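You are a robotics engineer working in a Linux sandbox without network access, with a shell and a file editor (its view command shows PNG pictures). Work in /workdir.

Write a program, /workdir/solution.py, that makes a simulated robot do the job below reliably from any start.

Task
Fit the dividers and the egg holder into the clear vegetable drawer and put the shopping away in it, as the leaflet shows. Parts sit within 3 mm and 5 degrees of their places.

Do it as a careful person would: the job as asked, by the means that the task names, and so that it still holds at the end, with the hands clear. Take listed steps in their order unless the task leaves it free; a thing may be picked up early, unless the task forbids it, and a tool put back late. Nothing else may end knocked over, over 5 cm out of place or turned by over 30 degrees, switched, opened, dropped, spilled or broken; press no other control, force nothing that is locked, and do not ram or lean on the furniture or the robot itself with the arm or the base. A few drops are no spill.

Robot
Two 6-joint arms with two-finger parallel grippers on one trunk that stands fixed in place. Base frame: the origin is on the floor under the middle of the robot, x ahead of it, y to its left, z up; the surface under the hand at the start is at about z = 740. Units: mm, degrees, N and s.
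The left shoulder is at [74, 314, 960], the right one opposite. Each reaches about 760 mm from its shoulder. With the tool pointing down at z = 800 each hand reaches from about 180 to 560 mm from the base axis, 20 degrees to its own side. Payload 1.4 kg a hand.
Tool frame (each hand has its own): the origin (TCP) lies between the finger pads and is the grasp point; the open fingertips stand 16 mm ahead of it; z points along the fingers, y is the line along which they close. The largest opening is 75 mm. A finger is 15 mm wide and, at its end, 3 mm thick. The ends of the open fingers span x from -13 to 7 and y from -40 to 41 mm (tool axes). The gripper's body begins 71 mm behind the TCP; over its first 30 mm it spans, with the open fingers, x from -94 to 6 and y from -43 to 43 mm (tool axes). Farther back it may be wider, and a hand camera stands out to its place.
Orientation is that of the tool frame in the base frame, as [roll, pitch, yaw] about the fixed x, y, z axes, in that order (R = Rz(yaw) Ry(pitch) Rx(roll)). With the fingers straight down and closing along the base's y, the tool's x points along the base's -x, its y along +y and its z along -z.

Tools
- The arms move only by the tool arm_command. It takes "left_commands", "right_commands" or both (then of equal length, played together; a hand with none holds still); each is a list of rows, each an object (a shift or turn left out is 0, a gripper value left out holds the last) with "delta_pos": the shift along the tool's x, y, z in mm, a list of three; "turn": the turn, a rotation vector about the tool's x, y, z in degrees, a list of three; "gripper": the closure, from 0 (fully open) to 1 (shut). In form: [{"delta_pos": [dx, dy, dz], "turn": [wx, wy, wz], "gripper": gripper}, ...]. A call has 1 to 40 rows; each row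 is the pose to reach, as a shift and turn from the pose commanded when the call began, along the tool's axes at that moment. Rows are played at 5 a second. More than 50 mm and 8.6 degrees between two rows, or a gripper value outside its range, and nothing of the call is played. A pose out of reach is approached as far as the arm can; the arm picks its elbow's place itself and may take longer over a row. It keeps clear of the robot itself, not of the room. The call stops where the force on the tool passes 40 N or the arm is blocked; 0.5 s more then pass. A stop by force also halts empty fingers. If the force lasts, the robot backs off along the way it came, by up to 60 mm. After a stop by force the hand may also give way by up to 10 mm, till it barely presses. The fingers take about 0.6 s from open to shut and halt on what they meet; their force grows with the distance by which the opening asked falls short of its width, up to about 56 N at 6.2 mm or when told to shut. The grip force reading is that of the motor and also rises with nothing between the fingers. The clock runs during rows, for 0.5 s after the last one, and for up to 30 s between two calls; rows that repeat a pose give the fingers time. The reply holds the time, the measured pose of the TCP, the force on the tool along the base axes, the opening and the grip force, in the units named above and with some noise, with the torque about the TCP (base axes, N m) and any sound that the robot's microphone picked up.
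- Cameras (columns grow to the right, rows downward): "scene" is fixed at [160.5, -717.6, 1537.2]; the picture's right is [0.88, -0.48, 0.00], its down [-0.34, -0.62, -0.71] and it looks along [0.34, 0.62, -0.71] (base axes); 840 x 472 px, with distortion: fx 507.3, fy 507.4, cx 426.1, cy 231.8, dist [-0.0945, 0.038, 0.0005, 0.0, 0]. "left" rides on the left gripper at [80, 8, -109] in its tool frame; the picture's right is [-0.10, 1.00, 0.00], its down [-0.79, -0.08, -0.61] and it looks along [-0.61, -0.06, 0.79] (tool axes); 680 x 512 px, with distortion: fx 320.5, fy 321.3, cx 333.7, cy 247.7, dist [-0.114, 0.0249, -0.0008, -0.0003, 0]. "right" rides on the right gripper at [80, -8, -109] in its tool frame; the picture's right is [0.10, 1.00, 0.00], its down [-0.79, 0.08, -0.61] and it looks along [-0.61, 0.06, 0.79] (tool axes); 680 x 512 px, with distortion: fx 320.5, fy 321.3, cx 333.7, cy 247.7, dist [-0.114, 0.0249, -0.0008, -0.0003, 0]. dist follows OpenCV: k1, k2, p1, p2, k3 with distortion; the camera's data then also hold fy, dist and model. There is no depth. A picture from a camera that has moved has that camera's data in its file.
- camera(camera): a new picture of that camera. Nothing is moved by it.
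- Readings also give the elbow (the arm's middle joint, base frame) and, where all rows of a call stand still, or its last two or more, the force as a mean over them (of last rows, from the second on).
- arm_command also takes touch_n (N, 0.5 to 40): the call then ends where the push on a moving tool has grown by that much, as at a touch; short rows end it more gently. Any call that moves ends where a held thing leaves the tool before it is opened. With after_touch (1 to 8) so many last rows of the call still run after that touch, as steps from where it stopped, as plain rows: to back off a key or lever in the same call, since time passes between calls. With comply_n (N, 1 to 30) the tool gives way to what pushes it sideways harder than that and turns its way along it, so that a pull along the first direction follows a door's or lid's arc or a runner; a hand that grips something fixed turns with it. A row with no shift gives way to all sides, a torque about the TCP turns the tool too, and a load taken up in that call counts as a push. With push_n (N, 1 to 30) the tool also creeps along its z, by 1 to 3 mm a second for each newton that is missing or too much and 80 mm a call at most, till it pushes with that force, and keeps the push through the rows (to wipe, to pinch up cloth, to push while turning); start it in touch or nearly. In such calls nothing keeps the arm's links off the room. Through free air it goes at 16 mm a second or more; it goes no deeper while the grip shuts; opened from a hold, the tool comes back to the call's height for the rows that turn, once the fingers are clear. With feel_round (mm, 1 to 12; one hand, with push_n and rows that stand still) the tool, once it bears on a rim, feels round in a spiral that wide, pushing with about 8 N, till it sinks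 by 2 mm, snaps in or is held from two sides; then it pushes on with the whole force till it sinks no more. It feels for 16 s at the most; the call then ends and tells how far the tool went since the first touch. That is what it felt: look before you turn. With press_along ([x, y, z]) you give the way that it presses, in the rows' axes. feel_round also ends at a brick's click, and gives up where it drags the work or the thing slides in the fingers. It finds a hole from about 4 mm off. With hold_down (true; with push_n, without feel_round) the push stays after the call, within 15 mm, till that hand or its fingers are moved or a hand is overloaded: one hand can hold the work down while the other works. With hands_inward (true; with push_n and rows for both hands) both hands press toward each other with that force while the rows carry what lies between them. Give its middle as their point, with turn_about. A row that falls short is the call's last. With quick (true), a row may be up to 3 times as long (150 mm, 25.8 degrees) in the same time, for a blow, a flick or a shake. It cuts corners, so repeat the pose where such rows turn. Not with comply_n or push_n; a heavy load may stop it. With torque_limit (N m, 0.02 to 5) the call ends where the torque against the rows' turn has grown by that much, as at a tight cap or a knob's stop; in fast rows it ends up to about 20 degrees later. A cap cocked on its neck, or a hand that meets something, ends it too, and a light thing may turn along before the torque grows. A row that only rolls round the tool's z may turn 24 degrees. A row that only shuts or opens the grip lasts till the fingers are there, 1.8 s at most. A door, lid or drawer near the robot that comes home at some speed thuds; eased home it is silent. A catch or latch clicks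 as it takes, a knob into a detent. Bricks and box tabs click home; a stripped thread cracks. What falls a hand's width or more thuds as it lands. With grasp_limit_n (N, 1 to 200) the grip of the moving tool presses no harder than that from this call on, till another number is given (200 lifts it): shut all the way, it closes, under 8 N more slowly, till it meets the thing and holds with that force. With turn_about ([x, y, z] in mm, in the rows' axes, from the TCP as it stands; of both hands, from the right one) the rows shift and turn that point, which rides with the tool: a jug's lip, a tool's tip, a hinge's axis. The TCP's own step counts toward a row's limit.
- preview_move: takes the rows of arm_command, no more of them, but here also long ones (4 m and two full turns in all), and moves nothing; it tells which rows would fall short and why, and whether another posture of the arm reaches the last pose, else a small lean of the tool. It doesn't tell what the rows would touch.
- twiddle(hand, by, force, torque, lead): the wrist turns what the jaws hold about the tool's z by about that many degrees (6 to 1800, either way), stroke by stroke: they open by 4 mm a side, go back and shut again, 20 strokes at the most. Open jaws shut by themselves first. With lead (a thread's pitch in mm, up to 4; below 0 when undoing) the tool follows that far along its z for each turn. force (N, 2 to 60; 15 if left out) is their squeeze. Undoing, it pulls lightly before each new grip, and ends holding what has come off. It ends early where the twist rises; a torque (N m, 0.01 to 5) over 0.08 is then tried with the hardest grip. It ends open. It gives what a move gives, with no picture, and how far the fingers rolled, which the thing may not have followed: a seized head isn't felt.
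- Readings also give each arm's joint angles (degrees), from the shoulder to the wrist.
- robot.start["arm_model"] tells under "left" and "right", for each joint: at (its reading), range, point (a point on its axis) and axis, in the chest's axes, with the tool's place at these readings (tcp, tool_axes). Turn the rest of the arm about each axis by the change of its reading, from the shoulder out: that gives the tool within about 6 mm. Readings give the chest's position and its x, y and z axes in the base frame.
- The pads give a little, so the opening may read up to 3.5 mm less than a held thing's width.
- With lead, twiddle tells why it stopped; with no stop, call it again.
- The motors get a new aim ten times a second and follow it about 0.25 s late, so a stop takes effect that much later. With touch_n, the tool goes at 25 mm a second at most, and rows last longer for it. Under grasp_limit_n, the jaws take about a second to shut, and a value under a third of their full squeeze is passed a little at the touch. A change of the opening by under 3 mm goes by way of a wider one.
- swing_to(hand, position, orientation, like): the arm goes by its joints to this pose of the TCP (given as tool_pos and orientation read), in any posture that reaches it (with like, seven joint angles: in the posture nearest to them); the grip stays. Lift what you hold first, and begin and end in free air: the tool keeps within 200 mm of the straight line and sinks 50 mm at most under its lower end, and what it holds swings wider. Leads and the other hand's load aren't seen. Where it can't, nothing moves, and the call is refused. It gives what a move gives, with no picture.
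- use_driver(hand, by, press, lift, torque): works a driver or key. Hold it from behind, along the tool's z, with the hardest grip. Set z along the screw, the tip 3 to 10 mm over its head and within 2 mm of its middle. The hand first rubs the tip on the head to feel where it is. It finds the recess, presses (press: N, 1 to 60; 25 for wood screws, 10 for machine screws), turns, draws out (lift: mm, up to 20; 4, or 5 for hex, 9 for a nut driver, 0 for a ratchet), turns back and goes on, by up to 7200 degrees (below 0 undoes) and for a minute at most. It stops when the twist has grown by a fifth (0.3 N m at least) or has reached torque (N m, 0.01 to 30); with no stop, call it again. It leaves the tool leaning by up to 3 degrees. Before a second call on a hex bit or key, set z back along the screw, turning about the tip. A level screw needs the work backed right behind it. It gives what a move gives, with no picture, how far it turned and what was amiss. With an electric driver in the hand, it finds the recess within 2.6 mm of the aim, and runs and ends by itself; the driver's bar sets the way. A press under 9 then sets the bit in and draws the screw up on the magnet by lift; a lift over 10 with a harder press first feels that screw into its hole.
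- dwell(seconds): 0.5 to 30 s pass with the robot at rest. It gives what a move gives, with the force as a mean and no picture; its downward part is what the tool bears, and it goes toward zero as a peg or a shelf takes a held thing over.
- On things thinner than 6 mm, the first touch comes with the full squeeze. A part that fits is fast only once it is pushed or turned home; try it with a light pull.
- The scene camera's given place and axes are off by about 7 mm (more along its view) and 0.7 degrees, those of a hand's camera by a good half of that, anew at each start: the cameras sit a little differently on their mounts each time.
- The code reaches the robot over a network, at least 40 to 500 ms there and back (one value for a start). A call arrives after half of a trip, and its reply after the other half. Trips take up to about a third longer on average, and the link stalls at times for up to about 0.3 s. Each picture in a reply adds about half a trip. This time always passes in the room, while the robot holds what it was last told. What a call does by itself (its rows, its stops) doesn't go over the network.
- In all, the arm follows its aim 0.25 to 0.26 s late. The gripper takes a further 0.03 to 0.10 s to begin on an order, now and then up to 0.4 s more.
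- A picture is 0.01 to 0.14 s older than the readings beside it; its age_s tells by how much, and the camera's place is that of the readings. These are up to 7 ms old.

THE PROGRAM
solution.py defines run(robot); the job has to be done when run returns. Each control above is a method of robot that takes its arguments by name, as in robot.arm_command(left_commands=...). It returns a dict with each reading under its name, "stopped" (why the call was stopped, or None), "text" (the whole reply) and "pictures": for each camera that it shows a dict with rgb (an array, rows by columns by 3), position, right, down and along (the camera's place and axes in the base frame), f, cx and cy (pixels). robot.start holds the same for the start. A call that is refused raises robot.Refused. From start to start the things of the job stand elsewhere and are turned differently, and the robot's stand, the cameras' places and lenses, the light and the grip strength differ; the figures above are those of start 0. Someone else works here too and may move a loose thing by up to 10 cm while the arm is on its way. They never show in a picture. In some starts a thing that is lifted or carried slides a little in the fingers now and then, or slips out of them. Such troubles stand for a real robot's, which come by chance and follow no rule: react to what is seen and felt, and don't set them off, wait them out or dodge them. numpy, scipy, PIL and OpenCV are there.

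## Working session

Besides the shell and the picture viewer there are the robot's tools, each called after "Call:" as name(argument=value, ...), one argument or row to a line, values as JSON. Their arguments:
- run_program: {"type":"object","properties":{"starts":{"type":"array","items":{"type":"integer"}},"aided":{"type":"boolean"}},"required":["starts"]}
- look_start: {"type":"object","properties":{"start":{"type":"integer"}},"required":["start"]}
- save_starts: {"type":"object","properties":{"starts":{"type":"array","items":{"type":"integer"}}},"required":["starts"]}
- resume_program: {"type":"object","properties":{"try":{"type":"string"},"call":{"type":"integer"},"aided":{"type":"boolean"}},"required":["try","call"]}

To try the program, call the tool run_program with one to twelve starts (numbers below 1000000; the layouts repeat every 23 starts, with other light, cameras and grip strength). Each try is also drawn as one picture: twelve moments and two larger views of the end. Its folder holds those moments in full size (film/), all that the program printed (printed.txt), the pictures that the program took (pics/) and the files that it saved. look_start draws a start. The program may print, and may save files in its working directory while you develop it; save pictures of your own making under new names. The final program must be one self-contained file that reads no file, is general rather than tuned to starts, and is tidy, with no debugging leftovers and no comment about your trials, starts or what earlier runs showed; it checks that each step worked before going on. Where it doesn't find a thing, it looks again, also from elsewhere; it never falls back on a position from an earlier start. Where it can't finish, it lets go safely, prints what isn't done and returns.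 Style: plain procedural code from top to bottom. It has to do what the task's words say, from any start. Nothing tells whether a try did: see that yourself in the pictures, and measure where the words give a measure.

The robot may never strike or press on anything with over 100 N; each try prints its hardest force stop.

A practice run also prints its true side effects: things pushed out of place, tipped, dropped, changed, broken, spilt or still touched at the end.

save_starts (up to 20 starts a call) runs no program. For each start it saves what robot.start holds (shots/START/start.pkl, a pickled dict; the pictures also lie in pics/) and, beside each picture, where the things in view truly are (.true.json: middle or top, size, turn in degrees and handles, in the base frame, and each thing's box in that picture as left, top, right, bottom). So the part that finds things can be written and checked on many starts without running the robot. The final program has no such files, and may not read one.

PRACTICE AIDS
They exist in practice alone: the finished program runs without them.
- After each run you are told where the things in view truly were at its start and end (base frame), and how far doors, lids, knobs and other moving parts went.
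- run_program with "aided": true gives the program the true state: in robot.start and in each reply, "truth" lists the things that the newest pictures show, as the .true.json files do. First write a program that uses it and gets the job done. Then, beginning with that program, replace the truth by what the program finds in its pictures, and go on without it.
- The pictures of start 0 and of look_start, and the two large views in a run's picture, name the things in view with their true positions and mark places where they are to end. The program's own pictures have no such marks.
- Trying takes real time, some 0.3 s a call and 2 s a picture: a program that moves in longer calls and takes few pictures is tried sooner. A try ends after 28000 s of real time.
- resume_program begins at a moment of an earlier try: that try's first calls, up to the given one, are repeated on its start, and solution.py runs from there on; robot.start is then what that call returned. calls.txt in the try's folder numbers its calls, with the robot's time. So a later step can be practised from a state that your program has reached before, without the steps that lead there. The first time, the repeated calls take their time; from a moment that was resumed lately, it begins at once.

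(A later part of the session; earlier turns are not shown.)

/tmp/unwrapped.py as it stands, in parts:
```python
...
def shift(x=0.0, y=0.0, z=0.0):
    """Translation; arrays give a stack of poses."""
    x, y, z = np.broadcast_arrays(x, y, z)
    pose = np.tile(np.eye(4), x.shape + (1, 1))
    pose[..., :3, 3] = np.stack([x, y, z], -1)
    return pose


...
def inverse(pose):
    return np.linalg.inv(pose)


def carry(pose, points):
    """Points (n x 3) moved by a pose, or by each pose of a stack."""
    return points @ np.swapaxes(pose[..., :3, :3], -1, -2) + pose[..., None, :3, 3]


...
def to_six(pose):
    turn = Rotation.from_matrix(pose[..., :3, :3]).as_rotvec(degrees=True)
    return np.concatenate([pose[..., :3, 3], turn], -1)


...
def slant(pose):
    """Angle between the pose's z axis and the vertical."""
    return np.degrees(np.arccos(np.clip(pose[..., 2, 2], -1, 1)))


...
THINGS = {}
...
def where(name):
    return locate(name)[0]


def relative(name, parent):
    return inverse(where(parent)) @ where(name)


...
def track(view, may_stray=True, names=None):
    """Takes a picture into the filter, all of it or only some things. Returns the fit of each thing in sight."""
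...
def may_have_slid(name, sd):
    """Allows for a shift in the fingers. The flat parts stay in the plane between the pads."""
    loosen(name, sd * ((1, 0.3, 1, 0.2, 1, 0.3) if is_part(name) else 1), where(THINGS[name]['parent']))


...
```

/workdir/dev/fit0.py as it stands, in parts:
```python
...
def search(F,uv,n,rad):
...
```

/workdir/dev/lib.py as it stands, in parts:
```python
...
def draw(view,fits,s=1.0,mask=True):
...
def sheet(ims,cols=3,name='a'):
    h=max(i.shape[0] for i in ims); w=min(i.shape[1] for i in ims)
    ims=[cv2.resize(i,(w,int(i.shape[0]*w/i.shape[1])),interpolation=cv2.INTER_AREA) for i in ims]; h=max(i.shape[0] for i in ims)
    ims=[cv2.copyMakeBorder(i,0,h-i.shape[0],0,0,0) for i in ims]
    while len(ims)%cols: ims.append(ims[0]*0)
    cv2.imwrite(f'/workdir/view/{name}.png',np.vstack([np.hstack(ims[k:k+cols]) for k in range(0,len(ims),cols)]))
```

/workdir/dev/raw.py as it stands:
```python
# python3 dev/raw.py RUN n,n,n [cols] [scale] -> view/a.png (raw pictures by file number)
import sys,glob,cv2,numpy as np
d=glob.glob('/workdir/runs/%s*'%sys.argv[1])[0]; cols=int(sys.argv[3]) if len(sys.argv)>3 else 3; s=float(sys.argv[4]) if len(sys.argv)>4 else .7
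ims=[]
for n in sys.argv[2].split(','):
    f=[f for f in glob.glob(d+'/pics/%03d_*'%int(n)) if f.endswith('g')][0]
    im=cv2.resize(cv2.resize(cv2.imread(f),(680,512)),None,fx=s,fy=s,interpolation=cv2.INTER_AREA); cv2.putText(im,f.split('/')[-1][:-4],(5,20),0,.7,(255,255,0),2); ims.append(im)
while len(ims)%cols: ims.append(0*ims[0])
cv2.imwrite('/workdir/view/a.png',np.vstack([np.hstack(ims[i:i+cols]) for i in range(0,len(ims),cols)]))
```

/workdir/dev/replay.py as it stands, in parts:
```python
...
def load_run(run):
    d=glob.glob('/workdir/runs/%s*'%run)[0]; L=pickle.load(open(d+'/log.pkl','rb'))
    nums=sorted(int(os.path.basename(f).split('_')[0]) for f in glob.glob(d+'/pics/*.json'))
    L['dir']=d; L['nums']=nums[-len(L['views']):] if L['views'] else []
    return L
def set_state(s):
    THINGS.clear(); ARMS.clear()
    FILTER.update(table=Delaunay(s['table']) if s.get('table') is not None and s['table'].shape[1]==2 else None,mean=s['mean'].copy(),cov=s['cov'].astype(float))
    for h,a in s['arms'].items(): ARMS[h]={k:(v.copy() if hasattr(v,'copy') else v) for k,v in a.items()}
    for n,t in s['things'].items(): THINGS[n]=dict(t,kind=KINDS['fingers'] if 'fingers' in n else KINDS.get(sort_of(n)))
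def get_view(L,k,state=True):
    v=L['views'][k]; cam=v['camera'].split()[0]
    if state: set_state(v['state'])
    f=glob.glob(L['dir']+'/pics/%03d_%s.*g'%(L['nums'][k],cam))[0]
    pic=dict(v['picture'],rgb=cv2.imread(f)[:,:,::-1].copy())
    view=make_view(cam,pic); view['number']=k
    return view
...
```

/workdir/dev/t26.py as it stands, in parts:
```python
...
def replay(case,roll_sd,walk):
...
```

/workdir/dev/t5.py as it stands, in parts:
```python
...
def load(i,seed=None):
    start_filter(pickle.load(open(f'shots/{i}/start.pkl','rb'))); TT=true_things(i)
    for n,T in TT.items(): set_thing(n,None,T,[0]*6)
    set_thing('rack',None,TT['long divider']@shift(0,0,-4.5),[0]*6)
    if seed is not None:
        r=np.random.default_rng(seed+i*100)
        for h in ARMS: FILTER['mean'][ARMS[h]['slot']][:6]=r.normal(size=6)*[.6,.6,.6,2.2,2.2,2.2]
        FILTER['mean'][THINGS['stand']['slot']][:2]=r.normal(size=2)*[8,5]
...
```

View /workdir/view/a.png

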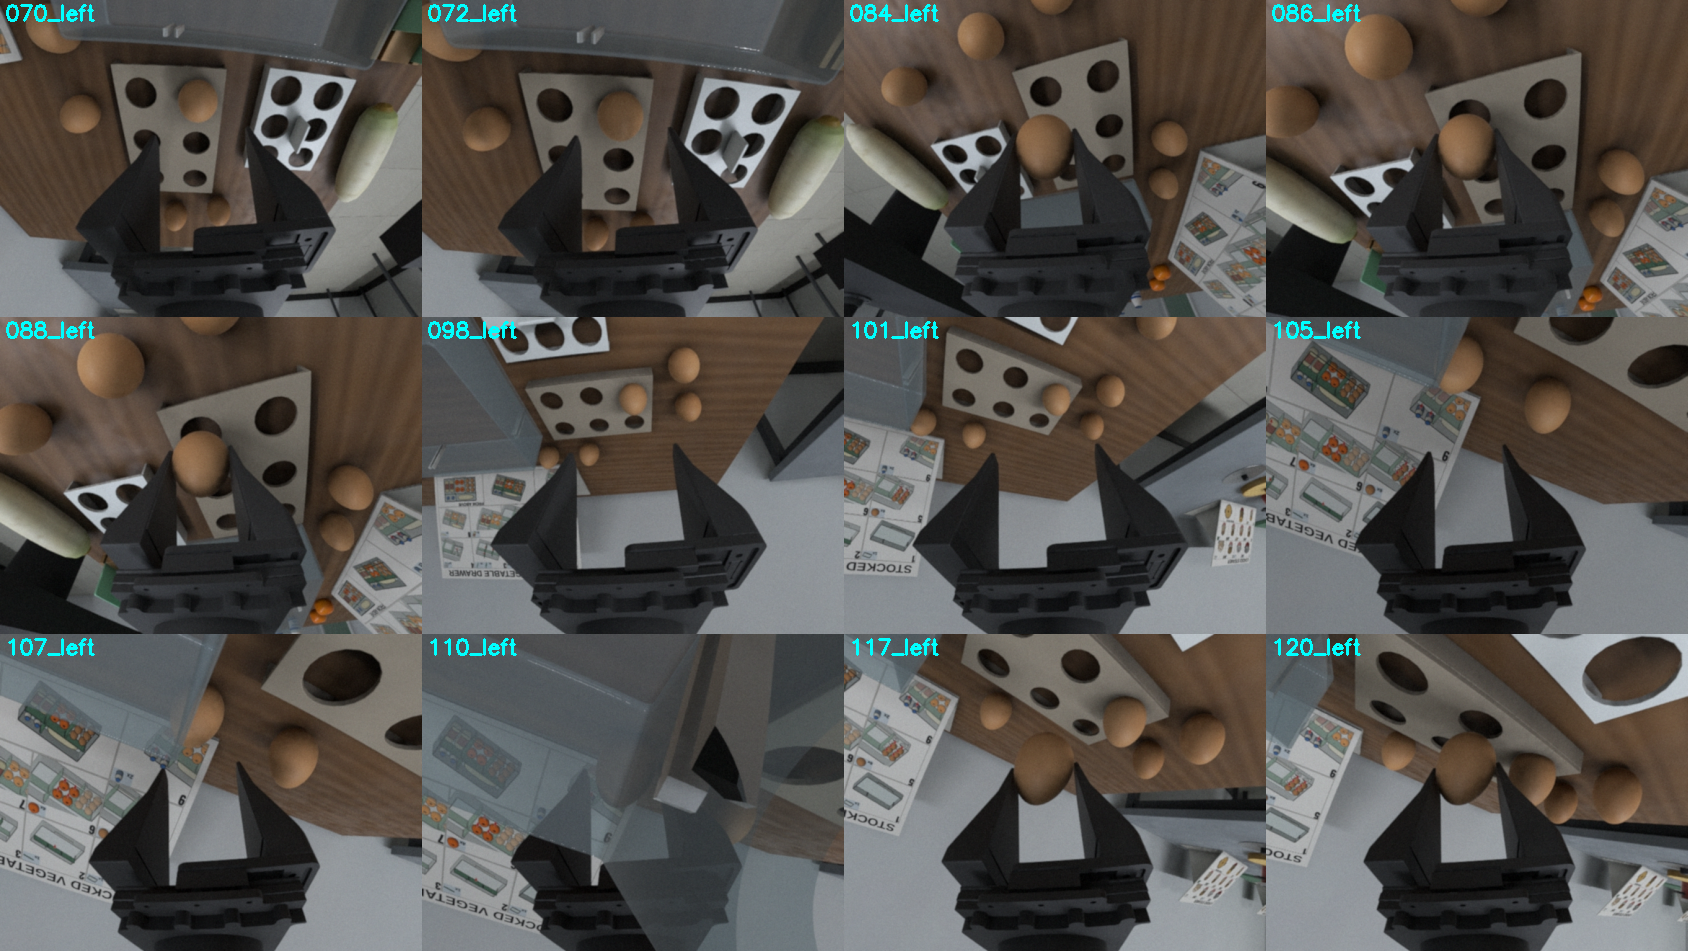

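```bash
cd /workdir && python3 dev/raw.py 033_start209 144,155,156,164,168,170,174,183,187,191,196,199 4 0.62
```

```text
(no output)
```

View /workdir/view/a.png

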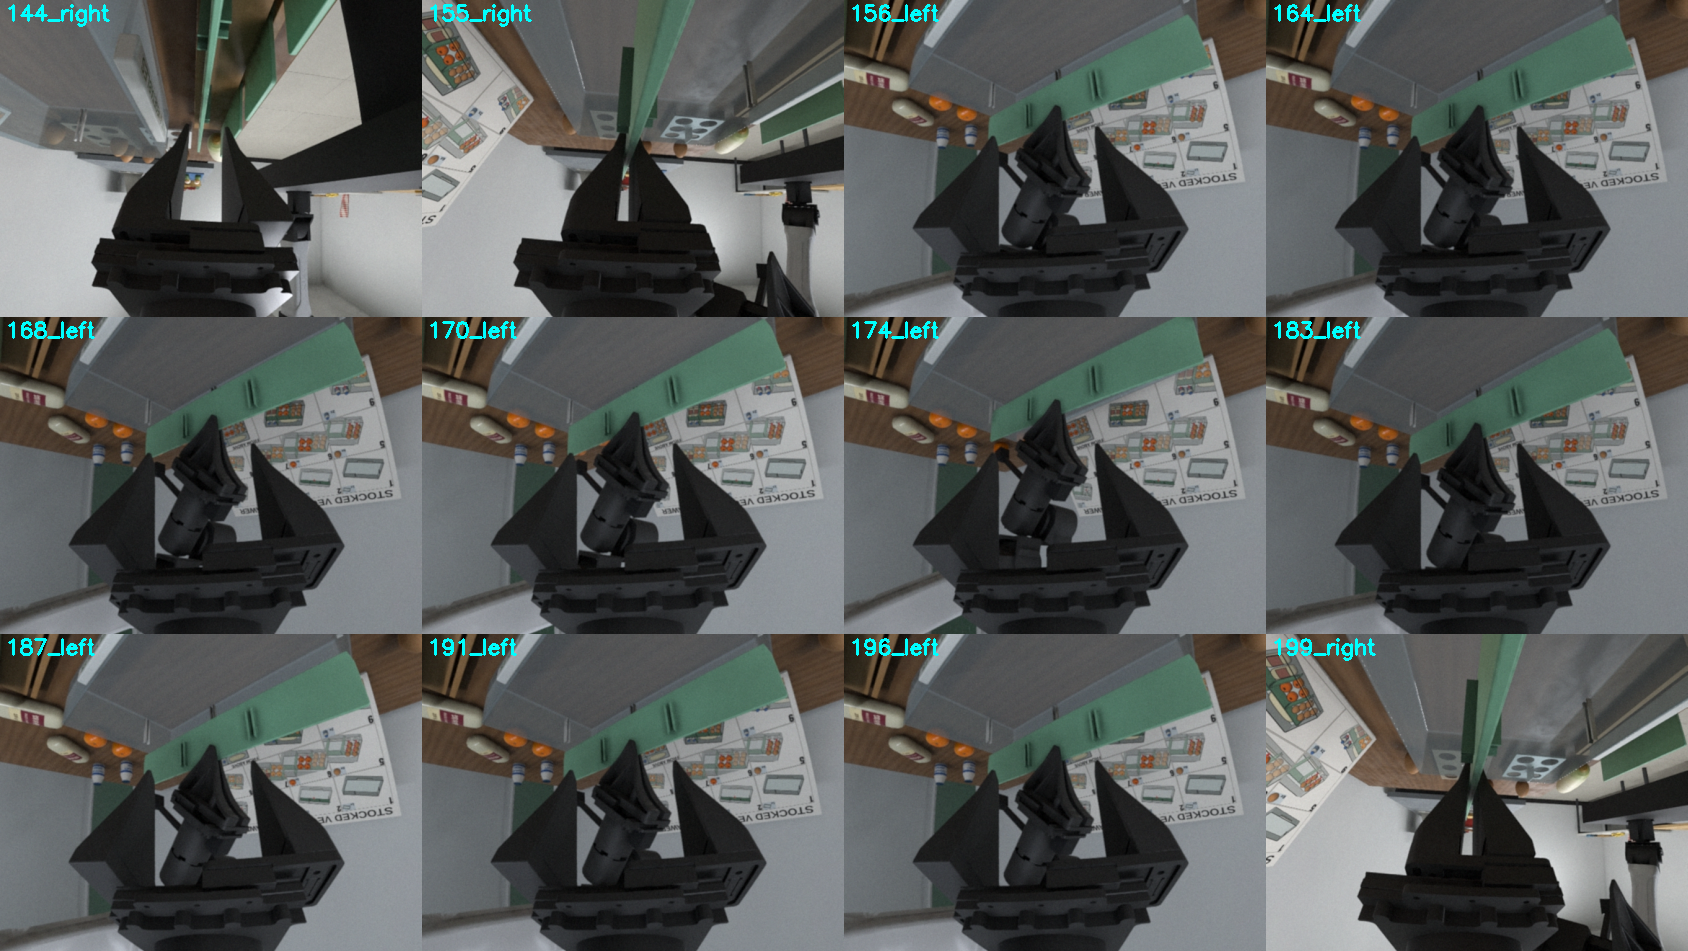

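```bash
cd /workdir && cat dev/debug.py | head -90; sed -n '/>> long divider/,/>> short divider/p' runs/029_start151/debug.txt | cut -c1-230 | head -70
```

```text
import pickle as _pickle, time as _time
np.set_printoptions(suppress=True, precision=2, linewidth=220)
_LOG = dict(moves=[], plays=[], views=[], notes=[])
def DEBUG(*a, **k):
    if a and a[0] is not None:
        if '__OFFLINE__' in globals(): print(*a, **k)
        else:
            with open('debug.txt', 'a') as f: print(*a, **k, file=f)
def _state():
    return dict(table=FILTER['table'].points[FILTER['table'].convex_hull.ravel()] if FILTER.get('table') else None, mean=FILTER['mean'].copy(), cov=FILTER['cov'].astype(np.float32), arms={h: {k: (v.copy() if hasattr(v, 'copy') else v) for k, v in a.items()} for h, a in ARMS.items()},
                things={n: {k: v for k, v in t.items() if k != 'kind'} for n, t in THINGS.items()})
def DEBUG_PLAY(hand, tools, gripper, options, reply):
    _LOG['plays'].append(dict(hand=hand, tools=tools, gripper=gripper, options=options, reply={k: v for k, v in reply.items() if k not in ('pictures', 'truth')}))
    extra = [l for l in reply['text'].split('\n') if any(w in l.lower() for w in ('sound', 'thud', 'click', 'crack', 'short', 'heard'))]
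    if reply['stopped'] or extra: DEBUG('   call', len(_LOG['plays']), 't', reply['time_s'], reply['stopped'], extra)
def DEBUG_MOVE(hand, path, step):
    a = ARMS[hand]
    _LOG['moves'].append(dict(hand=hand, path=np.array(path), step=step, q=a['joints'].copy(), aim=backward(hand, a['aim']), droop=a['droop'].copy(), load=a['load'], play=len(_LOG['plays'])))
def DEBUG_VIEW(view, reply):
    view['number'] = len(_LOG['views'])
    _LOG['views'].append(dict(camera=view['camera'], picture={k: v for k, v in reply['pictures'][view['camera'].split()[0]].items() if k != 'rgb'}, truth=reply.get('truth'), state=_state(), play=len(_LOG['plays'])))
def DEBUG_FITS(view, fits, only=None):
    DEBUG('  v%s %s:' % (view.get('number'), view['camera'][0]), ' '.join('%s%s=%.2f/%.1f/%d' % ('' if f['good'] else '!', n[:3] + n[-1], f['support'], f['surprise'], f['count']) for n, f in fits.items() if not f['good'] or only is None or n in only))
def DEBUG_PLAN(name, goals, plan):
    DEBUG('>>', name, 'to', goals and (goals['parent'] or 'stopover'), plan['hand'], 'cost %.1f' % plan['cost'], np.round(plan.get('parts', 0), 1), 'at', where(name)[:2, 3].round(), 'grasp', plan['grasp'][:3, 3], 'tilt %.0f' % (180 - slant(plan['grasp'])), 'call', len(_LOG['plays']), 'view', len(_LOG['views']), *(['PINCH', plan['values'], 'off pad %.1f' % plan['off_pad']] if 'values' in plan else []))
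def DEBUG_END():
    if 'drawer' in THINGS: DEBUG('END', {n: in_place(n) for n in THINGS if sort_of(n) in GRIPS and not in_place(n)}, {n: np.round(np.r_[relative(n, 'drawer')[:3, 3], heading(relative(n, 'drawer')), slant(where(n))], 1).tolist() for n in THINGS if sort_of(n) in GRIPS})
    _LOG['end'] = _state(); _LOG['poses'] = {n: where(n) for n in THINGS}
    _pickle.dump(_LOG, open('log.pkl', 'wb')); import resource; print('cpu %.0f s, %.0f MB, calls %d, views %d' % (_time.process_time(), resource.getrusage(0).ru_maxrss / 1024, len(_LOG['plays']), len(_LOG['views'])))

_run = run
def run(robot):
    try:
        _run(robot)
    except Exception:
        import traceback; print(traceback.format_exc()[-900:]); DEBUG(traceback.format_exc())
    DEBUG_END()

def track_all(views):
    for view in views: DEBUG_FITS(view, track(view), [])
>> long divider to drawer right cost 0.5 [0.3 0.  0. ] at [300. -83.] grasp [-1.73  0.   59.  ] tilt 30 call 35 view 16
  v16 r: drar=0.64/1.9/177
  v17 r: drar=0.66/1.9/178 !rad1=0.41/1.0/42
   at grasp, miss [-0.45 -1.56 -0.17  0.18  0.03 -0.12] opening 28.1
   gripped 3.5 miss [ 0.44  0.42  0.25 -0.39  0.06  0.21]
  v18 r: drar=0.71/3.0/189
  v19 l: drar=0.62/0.9/129 lonr=0.86/2.4/153
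   slid [-1.06 -0.03 -0.8   0.18  0.07 -0.03] doubt [0.34 0.22 0.41 0.14 0.13 0.13] cost 0.1 ['right', 'left'] True
  v20 l: drar=0.60/0.8/120 lonr=0.74/2.9/154
   stage 88 off [ 1.25 -0.91 -2.29  1.26 -0.83 -0.14] doubt [0.5  0.3  0.36 0.13 0.12 0.12] True
  v21 l: drar=0.60/0.6/124 lonr=0.89/3.4/145
   stage 72 off [-0.53 -0.28 -1.93 -0.53 -0.77 -1.86] doubt [0.38 0.38 0.38 0.12 0.13 0.13] True
  v22 l: drar=0.66/0.8/182 lonr=0.84/2.9/140
   stage 45 off [-0.88  1.28 13.   -0.88  1.   12.89] doubt [0.39 0.39 0.39 0.12 0.14 0.13] True
AGAIN the long divider does not go down
  v23 r: drar=0.56/0.9/187 !egg5=0.41/0.5/21
  strays {'drawer': np.float64(0.41)}
  v24 l: !drar=0.41/1.7/175 lonr=0.86/2.1/136
   slid [-1.77 -0.01 -0.62  0.04 -0.45  0.  ] doubt [5.05 5.   0.45 0.12 0.13 0.9 ] cost 0.1 ['right', 'left'] True
  v25 l: drar=0.58/0.9/132 lonr=0.85/2.5/150
   stage 88 off [ 1.35 -3.56  2.13  1.37 -7.22  0.63] doubt [0.41 0.42 0.37 0.12 0.12 0.15] True
  v26 l: drar=0.60/0.6/130 lonr=0.82/2.4/150
   stage 88 off [-0.92 -0.91 -3.91 -0.91 -0.35 -2.38] doubt [0.37 0.37 0.36 0.11 0.12 0.13] True
  v27 l: drar=0.61/0.5/130 lonr=0.84/2.1/156
   stage 88 off [-0.52 -1.06  0.46 -0.52 -0.5   1.31] doubt [0.35 0.35 0.35 0.11 0.12 0.12] True
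  v28 l: drar=0.61/0.4/129 lonr=0.88/1.9/145
   stage 72 off [-0.8  -0.9   0.02 -0.8   0.18  0.81] doubt [0.37 0.38 0.38 0.11 0.13 0.12] True
  v29 l: drar=0.63/1.4/182 lonr=0.82/2.6/139
   stage 45 off [-0.66  0.15 13.63 -0.65 -0.79 12.13] doubt [0.39 0.4  0.4  0.11 0.14 0.12] True
AGAIN the long divider does not go down
  v30 r: drar=0.68/3.0/181 !egg5=0.40/0.8/24
  v31 l: drar=0.60/4.9/129 lonr=0.79/1.9/152
   slid [-0.34  0.    0.45 -0.01 -0.39  0.09] doubt [0.35 0.22 0.39 0.11 0.13 0.1 ] cost 0.1 ['right', 'left'] True
  v32 l: drar=0.59/1.4/130 lonr=0.84/2.9/154
   stage 88 off [-1.17 -1.9  -0.96 -1.17 -2.15 -0.31] doubt [0.35 0.34 0.35 0.11 0.12 0.11] True
  v33 l: drar=0.59/0.5/129 lonr=0.85/2.0/154
   stage 88 off [-0.99 -1.19  0.84 -0.99  0.01  1.4 ] doubt [0.35 0.34 0.35 0.11 0.12 0.11] True
  v34 l: drar=0.60/0.5/129 lonr=0.89/1.0/149
   stage 72 off [-0.2   0.37 -1.98 -0.2   0.04 -1.75] doubt [0.37 0.38 0.37 0.11 0.13 0.12] True
  strays {'long divider': np.float64(0.62)}
  v35 l: drar=0.61/1.2/182 lonr=0.79/0.6/132 !man3=0.00/0.0/8
   stage 45 off [ -4.74   0.15 -17.63  -2.97  -0.61  18.52] doubt [0.63 0.44 0.52 0.18 0.18 0.18] True
AGAIN the long divider does not go down
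  v36 r: drar=0.68/2.1/187 !egg5=0.35/0.4/25
  v37 l: drar=0.63/2.1/130 lonr=0.84/1.5/148
   slid [-0.48 -0.02 -0.42  0.04  0.26  0.14] doubt [0.35 0.25 0.39 0.16 0.13 0.13] cost 0.0 ['right', 'left'] True
  v38 l: drar=0.61/0.6/124 lonr=0.84/3.3/148
   stage 88 off [-0.98 -1.   -1.32 -0.98 -0.17 -1.26] doubt [0.36 0.35 0.36 0.14 0.13 0.13] True
  v39 l: drar=0.62/0.2/125 lonr=0.88/0.9/149
   stage 72 off [-0.89 -0.89  0.59 -0.89 -1.97  0.81] doubt [0.37 0.38 0.37 0.14 0.13 0.13] True
  v40 l: drar=0.63/0.3/125 lonr=0.88/1.9/148
   stage 72 off [-0.44 -0.77  1.61 -0.44 -1.71  1.66] doubt [0.36 0.35 0.37 0.13 0.13 0.12] True
  v41 l: drar=0.63/0.4/128 lonr=0.88/1.5/143
   stage 72 off [-0.66 -0.38  0.19 -0.65 -1.58 -0.16] doubt [0.36 0.34 0.37 0.12 0.13 0.12] True
  v42 l: drar=0.65/0.2/129 lonr=0.87/1.6/147
   stage 72 off [-0.93 -0.92  0.03 -0.93 -1.6  -0.19] doubt [0.36 0.33 0.37 0.12 0.13 0.11] True
  strays {'long divider': np.float64(0.59)}
  v43 l: drar=0.64/1.0/177 lonr=0.75/0.8/129
   stage 45 off [ -4.05  -1.56 -15.05  -2.57  -2.58  18.05] doubt [0.63 0.44 0.54 0.19 0.2  0.18] True
AGAIN the long divider does not go down
  v44 r: drar=0.61/2.9/188
  v45 l: drar=0.78/0.7/105 lonr=0.87/1.4/152
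   slid [-0.9  -0.   -0.3   0.05  0.26  0.08] doubt [0.37 0.26 0.36 0.18 0.13 0.14] cost 0.0 ['right', 'left'] True
  v46 l: drar=0.77/0.4/103 lonr=0.84/4.0/160
   stage 88 off [-2.32 -1.29 -2.15 -2.31  0.21 -2.97] doubt [0.37 0.36 0.33 0.16 0.13 0.14] True
  v47 l: drar=0.77/0.3/103 lonr=0.83/3.8/161
   stage 88 off [-1.12  0.86 -0.28 -1.12  0.66 -0.13] doubt [0.38 0.36 0.32 0.15 0.12 0.14] True
  v48 l: drar=0.77/0.3/104 lonr=0.87/1.7/162
   stage 72 off [-1.38  0.13 -3.11 -1.38  0.21 -3.12] doubt [0.38 0.39 0.33 0.14 0.13 0.14] True
  v49 l: drar=0.77/0.4/103 lonr=0.83/1.5/161
```

```bash
cd /workdir && cat > dev/t39.py <<'EOF'
import glob,re,sys,numpy as np
for d in sorted(sum([glob.glob('/workdir/runs/%s_start*'%r) for r in sys.argv[2].split(',')],[])):
    try: L=open(d+'/debug.txt').read().split('\n')
    except: continue
    on=False; last={}; 
    for l in L:
        if l.startswith('>>'):
            on=l.startswith('>> '+sys.argv[1]); head=l
            if on: m=re.search(r'(left|right) cost.*grasp \[\s*(\S+).*tilt (\S+)',l); tag='%s %s g%s t%s'%(d.split('/')[-1],m.group(1)[0],m.group(2)[:5],m.group(3))
        if not on: continue
        m=re.match(r'\s+stage (\d+) off \[(.*?)\]',l)
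        if m: last[int(m.group(1))]=np.array(m.group(2).split(),float)
        if l.startswith('AGAIN') or 'at release' in l:
            f=lambda k: '%5.1f %5.1f z%5.1f %5.1f'%tuple(last[k][[1,4,2,5]]) if k in last else '-'
            print('%-28s 72: %s | 45: %s %s'%(tag,f(72),f(45),'FAIL' if l.startswith('AGAIN') else '')); last={}
EOF
python3 dev/t39.py long 023,025,026,029
```

```text
023_start69 l g94.24 t45     72: - | 45: - FAIL
023_start69 l g94.24 t45     72: - | 45: - FAIL
023_start69 l g94.24 t45     72:  -0.0   0.4 z  0.3  -1.0 | 45:   1.1   1.4 z -0.3  -2.4 
023_start69 l g94.24 t45     72:  -0.9  -0.4 z  2.3   1.3 | 45:  -0.1  -0.4 z -1.5  -2.1 
023_start70 r g-1.64 t35     72:   1.9   0.5 z  0.2   0.3 | 45:  -0.3  -0.1 z -1.0  -2.9 
023_start71 r g-11.5 t40     72:   0.9   0.7 z -2.6  -0.6 | 45:   0.1   0.3 z 11.8  11.2 FAIL
023_start71 r g-11.5 t40     72:   1.2   0.2 z -0.2   0.4 | 45:   0.7   0.9 z 11.4  11.7 FAIL
023_start71 r g-11.5 t40     72:   0.5   0.8 z -1.5  -1.4 | 45:   1.9   2.7 z -1.1   0.7 
023_start75 r g-1.53 t40     72:   1.1  -0.7 z  1.5   2.1 | 45:  -1.0   0.0 z -1.5  -1.7 
023_start77 l g21.53 t40     72:  -0.8  -1.1 z -0.9  -1.8 | 45:   0.1  -1.3 z  2.5  -1.1 
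023_start82 r g-1.73 t30     72:   0.7   1.2 z -1.4  -1.1 | 45:  -1.0   0.2 z  1.3   2.4 
023_start89 l g124.4 t55     72:   0.3   0.7 z  1.3   0.6 | 45:  -0.7  -0.1 z  1.3   1.6 
023_start91 l g94.24 t45     72:   0.9  -0.3 z -0.5   0.1 | 45:  -0.0  -0.2 z -1.5  -2.2 
025_start101 r g-1.81 t25    72:  -0.6  -1.2 z  0.8   1.6 | 45:   0.2  -0.5 z  0.8  -0.1 
025_start102 r g-1.88 t20    72:   0.2   0.6 z -1.2  -0.9 | 45:  -1.3  -1.1 z 14.1  14.9 FAIL
025_start102 r g-1.88 t20    72:   0.7   0.2 z -2.0  -1.1 | 45:  -0.3  -0.5 z 15.9  14.8 FAIL
025_start102 r g-1.88 t20    72:   0.7  -0.9 z  1.8   0.4 | 45:   0.0   0.0 z 15.3  14.9 FAIL
025_start102 r g-1.88 t20    72: - | 45: - FAIL
025_start102 r g-1.88 t20    72: - | 45: - FAIL
025_start102 r g-1.88 t20    72: - | 45: - FAIL
025_start102 r g-1.88 t20    72: - | 45: - FAIL
025_start102 r g-1.88 t20    72: - | 45: - FAIL
025_start102 r g-1.88 t20    72: - | 45: - FAIL
025_start102 r g-1.88 t20    72: - | 45: - FAIL
025_start102 r g-1.88 t20    72: - | 45: - FAIL
025_start102 r g-1.88 t20    72: - | 45: - FAIL
025_start102 r g-1.88 t20    72: - | 45: - FAIL
025_start102 r g-1.88 t20    72: - | 45: - FAIL
025_start102 r g-1.88 t20    72: - | 45: - FAIL
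025_start102 r g-1.88 t20    72: - | 45: - FAIL
025_start102 r g-1.88 t20    72: - | 45: - FAIL
025_start102 r g-1.88 t20    72: - | 45: - FAIL
025_start102 r g-1.88 t20    72: - | 45: - FAIL
025_start102 r g-1.88 t20    72: - | 45: - FAIL
025_start102 r g-1.88 t20    72: - | 45: - FAIL
025_start102 r g-1.88 t20    72: - | 45: - FAIL
025_start102 r g-1.88 t20    72: - | 45: - FAIL
025_start102 r g-1.88 t20    72: - | 45: - FAIL
025_start102 r g-1.88 t20    72: - | 45: - FAIL
025_start102 r g-1.88 t20    72: - | 45: - FAIL
025_start102 r g-1.88 t20    72: - | 45: - FAIL
025_start102 r g-1.88 t20    72: - | 45: - FAIL
025_start102 r g-1.88 t20    72: - | 45: - FAIL
025_start102 r g-1.88 t20    72: - | 45: - FAIL
025_start102 r g-1.88 t20    72: - | 45: - FAIL
025_start102 r g-1.88 t20    72: - | 45: - FAIL
025_start102 r g-1.88 t20    72: - | 45: - FAIL
025_start102 r g-1.88 t20    72: - | 45: - FAIL
025_start102 r g-1.88 t20    72: - | 45: - FAIL
025_start102 r g-1.88 t20    72: - | 45: - FAIL
025_start102 r g-1.88 t20    72: - | 45: - FAIL
025_start102 r g-1.88 t20    72: - | 45: - FAIL
025_start102 r g-1.88 t20    72: - | 45: - FAIL
025_start102 r g-1.88 t20    72: - | 45: - FAIL
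025_start102 r g-1.88 t20    72: - | 45: - FAIL
025_start102 r g-1.88 t20    72: - | 45: - FAIL
025_start102 r g-1.88 t20    72: - | 45: - FAIL
025_start102 r g-1.88 t20    72: - | 45: - FAIL
025_start102 r g-1.88 t20    72: - | 45: - FAIL
025_start102 r g-1.88 t20    72: - | 45: - FAIL
025_start102 r g-1.88 t20    72: - | 45: - FAIL
025_start102 r g-1.88 t20    72: - | 45: - FAIL
025_start102 r g-1.88 t20    72: - | 45: - FAIL
025_start102 r g-1.88 t20    72: - | 45: - FAIL
025_start102 r g-1.88 t20    72: - | 45: - FAIL
025_start102 r g-1.88 t20    72: - | 45: - FAIL
025_start102 r g-1.88 t20    72: - | 45: - FAIL
025_start102 r g-1.88 t20    72: - | 45: - FAIL
025_start102 r g-1.88 t20    72: - | 45: - FAIL
025_start102 r g-1.88 t20    72: - | 45: - FAIL
025_start103 r g-1.81 t25    72:  -0.2  -0.0 z -0.0   0.8 | 45:  -0.3   0.1 z  9.3  14.9 FAIL
025_start103 r g-1.81 t25    72:   1.1   0.4 z  1.2  -1.0 | 45:  -0.8   0.6 z 15.0  -9.8 FAIL
025_start103 r g-1.81 t25    72:   1.2   0.4 z -0.2   0.4 | 45:  -0.1   1.3 z 13.6 -10.8 FAIL
025_start103 r g-1.81 t25    72: - | 45: - FAIL
025_start103 r g-1.81 t25    72: - | 45: - FAIL
025_start103 r g-1.81 t25    72: - | 45: - FAIL
025_start103 r g-1.81 t25    72: - | 45: - FAIL
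025_start103 r g-1.81 t25    72: - | 45: - FAIL
025_start103 r g-1.81 t25    72: - | 45: - FAIL
025_start103 r g-1.81 t25    72: - | 45: - FAIL
025_start103 r g-1.81 t25    72: - | 45: - FAIL
025_start103 r g-1.81 t25    72: - | 45: - FAIL
025_start103 r g-1.81 t25    72: - | 45: - FAIL
025_start103 r g-1.81 t25    72: - | 45: - FAIL
025_start103 r g-1.81 t25    72: - | 45: - FAIL
025_start103 r g-1.81 t25    72: - | 45: - FAIL
025_start103 r g-1.81 t25    72: - | 45: - FAIL
025_start103 r g-1.81 t25    72: - | 45: - FAIL
025_start103 r g-1.81 t25    72: - | 45: - FAIL
025_start103 r g-1.81 t25    72: - | 45: - FAIL
025_start103 r g-1.81 t25    72: - | 45: - FAIL
025_start103 r g-1.81 t25    72: - | 45: - FAIL
025_start103 r g-1.81 t25    72: - | 45: - FAIL
025_start103 r g-1.81 t25    72: - | 45: - FAIL
025_start103 r g-1.81 t25    72: - | 45: - FAIL
025_start103 r g-1.81 t25    72: - | 45: - FAIL
025_start103 r g-1.81 t25    72: - | 45: - FAIL
025_start103 r g-1.81 t25    72: - | 45: - FAIL
025_start103 r g-1.81 t25    72: - | 45: - FAIL
025_start103 r g-1.81 t25    72: - | 45: - FAIL
025_start103 r g-1.81 t25    72: - | 45: - FAIL
025_start103 r g-1.81 t25    72: - | 45: - FAIL
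025_start103 r g-1.81 t25    72: - | 45: - FAIL
025_start103 r g-1.81 t25    72: - | 45: - FAIL
025_start103 r g-1.81 t25    72: - | 45: - FAIL
025_start103 r g-1.81 t25    72: - | 45: - FAIL
025_start103 r g-1.81 t25    72: - | 45: - FAIL
025_start103 r g-1.81 t25    72: - | 45: - FAIL
025_start103 r g-1.81 t25    72: - | 45: - FAIL
025_start103 r g-1.81 t25    72: - | 45: - FAIL
025_start103 r g-1.81 t25    72: - | 45: - FAIL
025_start103 r g-1.81 t25    72: - | 45: - FAIL
025_start103 r g-1.81 t25    72: - | 45: - FAIL
025_start103 r g-1.81 t25    72: - | 45: - FAIL
025_start103 r g-1.81 t25    72: - | 45: - FAIL
025_start103 r g-1.81 t25    72: - | 45: - FAIL
025_start103 r g-1.81 t25    72: - | 45: - FAIL
025_start103 r g-1.81 t25    72: - | 45: - FAIL
025_start103 r g-1.81 t25    72: - | 45: - FAIL
025_start103 r g-1.81 t25    72: - | 45: - FAIL
025_start103 r g-1.81 t25    72: - | 45: - FAIL
025_start103 r g-1.81 t25    72: - | 45: - FAIL
025_start103 r g-1.81 t25    72: - | 45: - FAIL
025_start103 r g-1.81 t25    72: - | 45: - FAIL
025_start103 r g-1.81 t25    72: - | 45: - FAIL
025_start103 r g-1.81 t25    72: - | 45: - FAIL
025_start104 r g-1.81 t25    72:   1.2  -1.2 z  1.0  -0.1 | 45:  -0.9   0.1 z  5.2  -0.5 FAIL
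025_start104 r g-1.81 t25    72:   0.6   0.2 z -0.4  -0.1 | 45:  -0.6  -0.0 z  2.6   1.5 
025_start95 r g-1.73 t30     72:   0.5   1.1 z -2.3  -0.9 | 45:  -0.2   0.2 z -0.5   0.2 
025_start96 l g21.53 t40     72:  -0.6   0.2 z -2.3  -0.5 | 45:  -0.1  -0.7 z -1.4  -1.0 
025_start97 l g94.35 t50     72:  -1.0  -0.0 z  1.7   1.2 | 45:  -0.1  -0.2 z -0.5  -1.9 
025_start99 r g-1.64 t35     72:   0.4  -0.2 z  1.9   1.3 | 45:  -1.4  -1.0 z -2.4  -1.1 
026_start106 l g1.53 t40     72:   0.2  -1.1 z  0.7   0.5 | 45:   0.6   0.3 z -0.7  -1.2 
026_start107 r g-94.3 t50    72:   0.4  -0.7 z  1.9   1.7 | 45:   0.7   0.2 z  0.5  -0.6 
026_start108 r g-1.73 t30    72:  -0.0  -0.3 z -1.2   1.1 | 45:  -0.3  -0.0 z  1.4   0.2 
026_start109 r g-1.88 t20    72:   0.9   0.5 z  0.1   1.7 | 45:   0.8  -0.1 z -1.5  -0.2 
026_start110 r g-94.3 t50    72:   0.7   1.0 z -1.7  -0.7 | 45:  -0.5   0.2 z -1.4  -0.1 
026_start111 l g11.53 t40    72:  -0.0  -0.4 z  0.3  -0.5 | 45:   0.5   0.2 z -0.2  -0.8 
026_start113 l g20.27 t30    72:  -0.3  -0.2 z -0.9   1.0 | 45:  -1.1  -3.1 z  1.9   0.5 
026_start125 r g-1.88 t20    72:   0.8  -0.0 z -0.8   0.2 | 45:   0.1   0.8 z -1.6  -0.1 
029_start138 l g94.24 t45    72:   0.5   1.3 z -1.9  -2.3 | 45:  -0.5  -1.3 z -0.3  -1.4 
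029_start139 r g-1.64 t35    72:   0.6   0.6 z -1.9  -0.3 | 45:   0.5   0.0 z -2.0  -0.2 
029_start140 r g-11.5 t40    72:  -0.5  -1.0 z -0.1   1.3 | 45:  -0.1   1.0 z -1.7  -1.1 
029_start144 r g-1.53 t40    72:   0.7  -0.6 z  1.0   0.8 | 45:  -1.3   0.1 z -0.9   0.5 
029_start146 l g21.53 t40    72:   0.5  -0.0 z -0.6  -1.0 | 45:   0.3  -0.8 z -0.7  -1.9 
029_start149 r g-1.81 t25    72:   0.0   0.8 z  0.3   0.9 | 45:  -1.9  -0.5 z  0.6   0.3 
029_start151 r g-1.73 t30    72:  -0.3  -0.8 z -1.9  -1.9 | 45:   1.3   1.0 z 13.0  12.9 FAIL
029_start151 r g-1.73 t30    72:  -0.9   0.2 z  0.0   0.8 | 45:   0.1  -0.8 z 13.6  12.1 FAIL
029_start151 r g-1.73 t30    72:   0.4   0.0 z -2.0  -1.8 | 45:   0.1  -0.6 z-17.6  18.5 FAIL
029_start151 r g-1.73 t30    72:  -0.9  -1.6 z  0.0  -0.2 | 45:  -1.6  -2.6 z-15.1  18.1 FAIL
029_start151 r g-1.73 t30    72:  -1.3  -0.3 z  0.7   0.1 | 45:  -3.0  -3.3 z  0.7   0.6 
029_start158 l g124.4 t55    72:  -0.1   1.1 z  2.6   2.8 | 45:  -0.5   3.7 z  0.8  17.9 FAIL
029_start158 l g124.4 t55    72: - | 45: - FAIL
029_start158 l g124.4 t55    72: - | 45: - FAIL
029_start158 l g124.4 t55    72: - | 45: - FAIL
029_start158 l g124.4 t55    72: - | 45: - FAIL
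029_start158 l g124.4 t55    72: - | 45: - FAIL
029_start158 l g124.4 t55    72:   0.4  -0.5 z -0.3  -2.1 | 45:   0.6  -0.1 z  0.4  -1.0 
029_start158 l g124.4 t55    72:   0.3   0.1 z  3.0   2.6 | 45:  -0.8  -0.1 z  0.9   0.2 
029_start160 l g94.24 t45    72:   0.5   1.3 z  1.3  -1.5 | 45:  -0.4  -0.3 z  0.9  -0.8 
```

```bash
cd /workdir && cat > dev/t40.py <<'EOF'
exec(open('/workdir/dev/replay.py').read().split("if __name__")[0])
def tr(v,name):
    return [t for t in (v['truth'] or []) if t['name']==name] if v['truth'] else []
for d in sorted(sum([glob.glob('/workdir/runs/%s_start*'%r) for r in sys.argv[1].split(',')],[])):
    try: T=open(d+'/debug.txt').read().split('\n'); L=load_run(d.split('/')[-1])
    except Exception: continue
    on=False; k=None; out=[]
    for l in T:
        if l.startswith('>>'): on=l.startswith('>> long')
        m=re.match(r'\s+v(\d+) ',l)
        if m: k=int(m.group(1))
        if not on: continue
        m=re.match(r'\s+stage 72 off \[(.*?)\]',l)
        if m: last=(k,np.array(m.group(1).split(),float))
        if l.startswith('   stage 45') and last:
            out.append(last+(l,)); last=None
    for k,off,l in out[:5]:
        v=L['views'][k]
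        if not tr(v,'long divider') or not tr(v,'vegetable drawer'): print(d[-12:],'no truth'); continue
        set_state(L['views'][k+1]['state']); ax=where('drawer')[:3,:3]
        a,b=(np.array(tr(v,n)[0]['middle']) for n in ('long divider','vegetable drawer'))
        true=(a-b)@ax-(6,0,0)
        view=get_view(L,k); track(view); est=(relative('long divider','drawer')@shift(0,0,35))[:3,3]
        eye=carry(inverse(where('drawer')),view['pose'][None,:3,3])[0]
        z=np.array(re.search(r'\[(.*?)\]',l).group(1).split(),float)[[2,5]]
        print(d[-12:],'true',true[:2].round(1),'est',est[:2].round(1),'err %.1f'%(est[0]-true[0]),'lean %.1f'%slant(relative('long divider','drawer')),'eye',eye.round(),'FAIL' if z.max()>5 else '',z.round() if z.max()>5 else '')
    del L
EOF
python3 - <<'EOF'
import pickle
L=pickle.load(open('/workdir/runs/029_start151/log.pkl','rb')); print(L['views'][21]['truth'][:2])
EOF
python3 dev/t40.py 025,026,029 2>&1 | grep -v "^  " | cut -c1-150
```

```text
[{'name': 'vegetable drawer', 'centre': [472.0, -81.0, 782.0], 'size': [380.0, 252.0, 85.0], 'yaw': -86.0, 'tilt': 0, 'foot_top_z': [740.0, 825.0]}, {'name': 'long divider', 'centre': [521.0, -79.0, 848.0], 'size': [370.0, 16.0, 70.0], 'yaw': -85.0, 'tilt': 0, 'foot_top_z': [812.0, 884.0]}]
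Traceback (most recent call last):
KeyError: 'middle'
```

```bash
cd /workdir && sed -i "s/\['middle'\]/['centre']/" dev/t40.py && python3 dev/t40.py 025,026,029 2>&1 | grep -v "^  " | cut -c1-150
```

```text
025_start101 true [42.5  0.3] est [42.7  1.1] err 0.2 lean 0.2 eye [-139.  197.  278.]  
025_start102 true [46. -2.] est [41.7 -0.9] err -4.3 lean 0.4 eye [-166.  202.  238.] FAIL [14. 15.]
025_start102 true [45.  -1.1] est [41.5 -0.6] err -3.5 lean 0.3 eye [-167.  202.  239.] FAIL [16. 15.]
025_start102 true [45.  -1.3] est [41.8  0. ] err -3.2 lean 0.3 eye [-168.  203.  237.] FAIL [15. 15.]
025_start103 true [41.   0.2] est [41.8 -0.8] err 0.8 lean 0.1 eye [-189.  182.  238.] FAIL [ 9. 15.]
025_start103 true [41.   1.2] est [41.1  1.1] err 0.0 lean 0.4 eye [-186.  181.  238.] FAIL [ 15. -10.]
025_start103 true [40.1  3.3] est [41.   0.8] err 1.0 lean 0.0 eye [-131.  234.  238.] FAIL [ 14. -11.]
025_start104 true [41.  -0.4] est [41.7  0.9] err 0.7 lean 0.4 eye [-191.  179.  236.] FAIL [ 5. -0.]
025_start104 true [41.  -0.4] est [41.6  0.4] err 0.6 lean 0.4 eye [-189.  181.  237.]  
/025_start95 true [41.4 -1.3] est [41.3 -0.7] err -0.0 lean 0.5 eye [-143.  193.  280.]  
/025_start96 true [41.3  0.8] est [42.6 -0.7] err 1.4 lean 0.1 eye [-188. -134.  275.]  
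/025_start97 true [42.  -0.3] est [42.4  0.2] err 0.4 lean 0.1 eye [-170. -101.  314.]  
/025_start99 true [41.   0.5] est [41.7  0.5] err 0.7 lean 0.2 eye [-175.  195.  237.]  
026_start106 true [43.1  2. ] est [42.7  0.4] err -0.4 lean 0.1 eye [-159. -126.  312.]  
026_start107 true [42.   0.1] est [42.   0.8] err 0.0 lean 0.7 eye [-165.  119.  312.]  
026_start108 true [42.   0.7] est [41.9 -1. ] err -0.1 lean 0.1 eye [-183.  187.  235.]  
026_start109 true [42.  -0.3] est [41.5  0.3] err -0.5 lean 0.4 eye [-160.  210.  238.]  
026_start110 true [42.   0.5] est [41.5 -0.4] err -0.5 lean 0.3 eye [-171.  105.  313.]  
026_start111 true [42.   2.2] est [42.4  1.2] err 0.5 lean 0.3 eye [-175. -156.  279.]  
026_start113 true [42.1  0.9] est [42.4 -0.1] err 0.3 lean 0.2 eye [-187. -139.  275.]  
026_start125 true [42.  -0.1] est [41.9 -0.3] err -0.2 lean 0.3 eye [-169.  204.  236.]  
029_start138 true [40.   0.8] est [41.1 -0.6] err 1.1 lean 0.1 eye [-172. -157.  275.]  
029_start139 true [42.  -1.3] est [41.6 -0.3] err -0.4 lean 0.4 eye [-175.  158.  276.]  
029_start140 true [43.1 -0.8] est [42.7 -0.5] err -0.4 lean 0.2 eye [-177.  152.  277.]  
029_start144 true [42.5 -0.6] est [41.9  0.2] err -0.6 lean 0.0 eye [-179.  147.  275.]  
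029_start146 true [41.1  1. ] est [41.7  0.3] err 0.6 lean 0.1 eye [-188. -135.  278.]  
029_start149 true [40.   0.1] est [41.7 -0.2] err 1.7 lean 0.1 eye [-207.  201.  316.]  
029_start151 true [43.  -1.9] est [42.4 -0.5] err -0.6 lean 0.2 eye [-154.  179.  276.] FAIL [13. 13.]
029_start151 true [40.  -1.3] est [40.3 -0.7] err 0.3 lean 0.1 eye [-153.  181.  277.] FAIL [14. 12.]
029_start151 true [43.  -1.3] est [43.8 -0.2] err 0.8 lean 0.1 eye [-153.  182.  277.] FAIL [-18.  19.]
029_start151 true [43.  -2.3] est [43.2 -0.9] err 0.2 lean 0.2 eye [-153.  182.  277.] FAIL [-15.  18.]
029_start151 true [39. -2.] est [38.9 -0.7] err -0.0 lean 0.2 eye [-194.  123.  278.]  
029_start158 true [40.1  0.4] est [41.5 -0.2] err 1.4 lean 0.1 eye [-188.  -55.  313.] FAIL [ 1. 18.]
029_start158 true [-188.6  -22.5] est [-189.3  -24.2] err -0.7 lean 0.3 eye [-384.  -89.  344.]  
029_start158 true [41.2  1.3] est [41.9  0.8] err 0.8 lean 0.2 eye [-189.  -57.  313.]  
029_start160 true [41.5  1. ] est [41.1  0.5] err -0.4 lean 0.4 eye [-204. -104.  277.]  
```

```bash
cd /workdir && cat > dev/t41.py <<'EOF'
exec(open('/workdir/dev/replay.py').read().split("if __name__")[0])
name=sys.argv[2] if len(sys.argv)>2 else 'long divider'
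ims=[]
for d in sorted(sum([glob.glob('/workdir/runs/%s*'%r) for r in sys.argv[1].split(',')],[])):
    try: T=open(d+'/debug.txt').read().split('\n'); L=load_run(d.split('/')[-1])
    except Exception: continue
    on=False; k=None; out=[]; last=None; own=None
    for l in T:
        if l.startswith('>>'): on=l.startswith('>> '+name); h='l' if ' left cost' in l else 'r'
        m=re.match(r'\s+v(\d+) (.)',l)
        if m:
            k=int(m.group(1))
            if on and m.group(2)==h: own=k
        if not on: continue
        if l.startswith('   stage 72'): last=k
        if l.startswith('   stage 45') and last:
            out.append((own,last,l)); last=None
    for own,k,l in out[:3]:
        hv=get_view(L,own); view=get_view(L,k); track(view)
        hand=hv['camera'].split()[0]
        ends=lambda: carry(relative(name,'drawer'),THINGS[name]['kind']['solids'][0,3]*np.array([X,-X]))[:,0 if name[0]=='l' else 1]
        e0=ends(); g0=relative(name,hand)
        may_have_slid(name,np.array([1,0.5,1,1,1,1.]))
        fits=track(hv,False,[name]); f=fits.get(name)
        z=np.array(re.search(r'\[(.*?)\]',l).group(1).split(),float)[[2,5]]
        print(d[-12:],hand[0],'ends',e0.round(1),'change',(ends()-e0).round(1),'fit %.2f/%.1f/%d'%(f['support'],f['surprise'],f['count']) if f else None,'six',to_six(relative(name,hand)@inverse(g0))[[1,3,5]].round(2),'FAIL' if z.max()>5 else '',z.round() if z.max()>5 else '')
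        if len(ims)<6 and 'draw' in sys.argv: ims.append(draw(hv,fits,1.0,False))
    del L
if ims: sheet(ims,3)
EOF
python3 dev/t41.py 025,026,029 2>&1 | grep -v "^  " | cut -c1-170
```

```text
025_start101 r ends [42.5 43.1] change [-0.2  0.3] fit 0.48/1.4/47 six [ 0.02 -0.28  0.01]  
025_start102 r ends [41.6 41.3] change [-0.9  0.3] fit 0.51/3.2/54 six [-0.68 -0.41 -0.04] FAIL [14. 15.]
025_start102 r ends [41.  41.6] change [-0.7  0.8] fit 0.50/3.2/53 six [-0.65  0.05 -0.23] FAIL [16. 15.]
025_start102 r ends [41.2 42.7] change [-1.1  0.9] fit 0.49/3.4/52 six [-0.63  0.13 -0.28] FAIL [15. 15.]
025_start103 r ends [42.  41.8] change [-0.4  0.2] fit 0.45/1.7/54 six [-0.01 -0.4   0.02] FAIL [ 9. 15.]
025_start103 r ends [40.7 41.3] change [ 0.4 -0. ] fit 0.43/1.8/52 six [-0.19 -0.32  0.12] FAIL [ 15. -10.]
025_start103 r ends [40.5 41.5] change [-0.7  0.6] fit 0.47/2.1/52 six [-0.06 -0.36 -0.17] FAIL [ 14. -11.]
025_start104 r ends [40.8 43.1] change [-0.6 -0.2] fit 0.44/3.4/50 six [ 0.03 -0.84  0.23] FAIL [ 5. -0.]
025_start104 r ends [41.2 41.6] change [0.4 0.2] fit 0.41/2.7/48 six [-0.  0. -0.]  
/025_start95 r ends [41.4 40.7] change [ 1.2 -1. ] fit 0.49/1.7/50 six [-0.2  -0.    0.37]  
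/025_start96 l ends [42.5 42.1] change [ 1.1 -0.9] fit 0.66/1.5/51 six [0.02 0.08 0.38]  
/025_start97 l ends [42.9 42. ] change [ 0.3 -0.9] fit 0.61/1.1/53 six [-0.07  0.22  0.06]  
/025_start99 r ends [41.3 42. ] change [-0.4  0.3] fit 0.46/2.1/51 six [ 0.06 -0.45  0.13]  
026_start106 l ends [42.  43.4] change [-0.  -0.2] fit 0.70/0.5/45 six [-0.09  0.02  0.01]  
026_start107 r ends [42. 43.] change [0.5 0.4] fit 0.58/2.0/52 six [-0.25  0.03 -0.1 ]  
026_start108 r ends [41.4 42.4] change [-0.3 -0.3] fit 0.51/1.3/49 six [ 0.23 -0.08  0.01]  
026_start109 r ends [41.8 41.3] change [0.  0.5] fit 0.51/0.3/46 six [-0.02 -0.02 -0.07]  
026_start110 r ends [41.5 41.2] change [-0.7 -0. ] fit 0.69/1.4/55 six [ 0.04 -0.15 -0.03]  
026_start111 l ends [42.2 43. ] change [0.4 0.3] fit 0.68/1.1/51 six [ 0.15 -0.07  0.13]  
026_start113 l ends [42.3 42.6] change [ 0.2 -1.3] fit 0.45/3.2/61 six [ 0.66 -0.05  0.22]  
026_start125 r ends [41.6 42. ] change [0.4 0.2] fit 0.48/0.8/48 six [-0.11  0.09 -0.02]  
029_start138 l ends [41.5 40.7] change [0.6 0.1] fit 0.77/1.0/54 six [ 0.04 -0.08  0.17]  
029_start139 r ends [41.4 41.4] change [ 0.6 -0.4] fit 0.47/1.5/52 six [-0.09  0.15  0.06]  
029_start140 r ends [42.5 43. ] change [0.4 0.8] fit 0.44/0.8/50 six [-0.01  0.06 -0.15]  
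029_start144 r ends [41.3 42.6] change [-0.4  0.3] fit 0.43/0.6/52 six [-0.    0.   -0.13]  
029_start146 l ends [41.5 42. ] change [0.5 0.1] fit 0.75/0.7/53 six [ 0.03 -0.07  0.11]  
029_start149 r ends [42.  41.2] change [0.3 0.3] fit 0.41/1.3/45 six [0. 0. 0.]  
029_start151 r ends [42.3 42.8] change [-0.9  0.3] fit 0.44/1.3/50 six [-0.02 -0.14 -0.15] FAIL [13. 13.]
029_start151 r ends [40.9 39.8] change [-0.7 -0. ] fit 0.44/1.4/50 six [-0.01 -0.17 -0.07] FAIL [14. 12.]
029_start151 r ends [43.6 44. ] change [-0.6 -0.1] fit 0.45/1.5/47 six [-0.   -0.2  -0.01] FAIL [-18.  19.]
029_start158 l ends [42.1 40.9] change [ 0.2 -1.4] fit 0.62/1.6/58 six [-0.02  0.25  0.08] FAIL [ 1. 18.]
029_start158 l ends [-187.5 -191.2] change [-0.3 -0.8] fit 0.72/0.9/57 six [ 0.    0.11 -0.03]  
029_start158 l ends [41.7 41.9] change [ 0.5 -2. ] fit 0.67/2.0/55 six [-0.07  0.31  0.24]  
029_start160 l ends [41.5 40.7] change [0.4 0.3] fit 0.83/1.2/52 six [0.07 0.03 0.05]  
```

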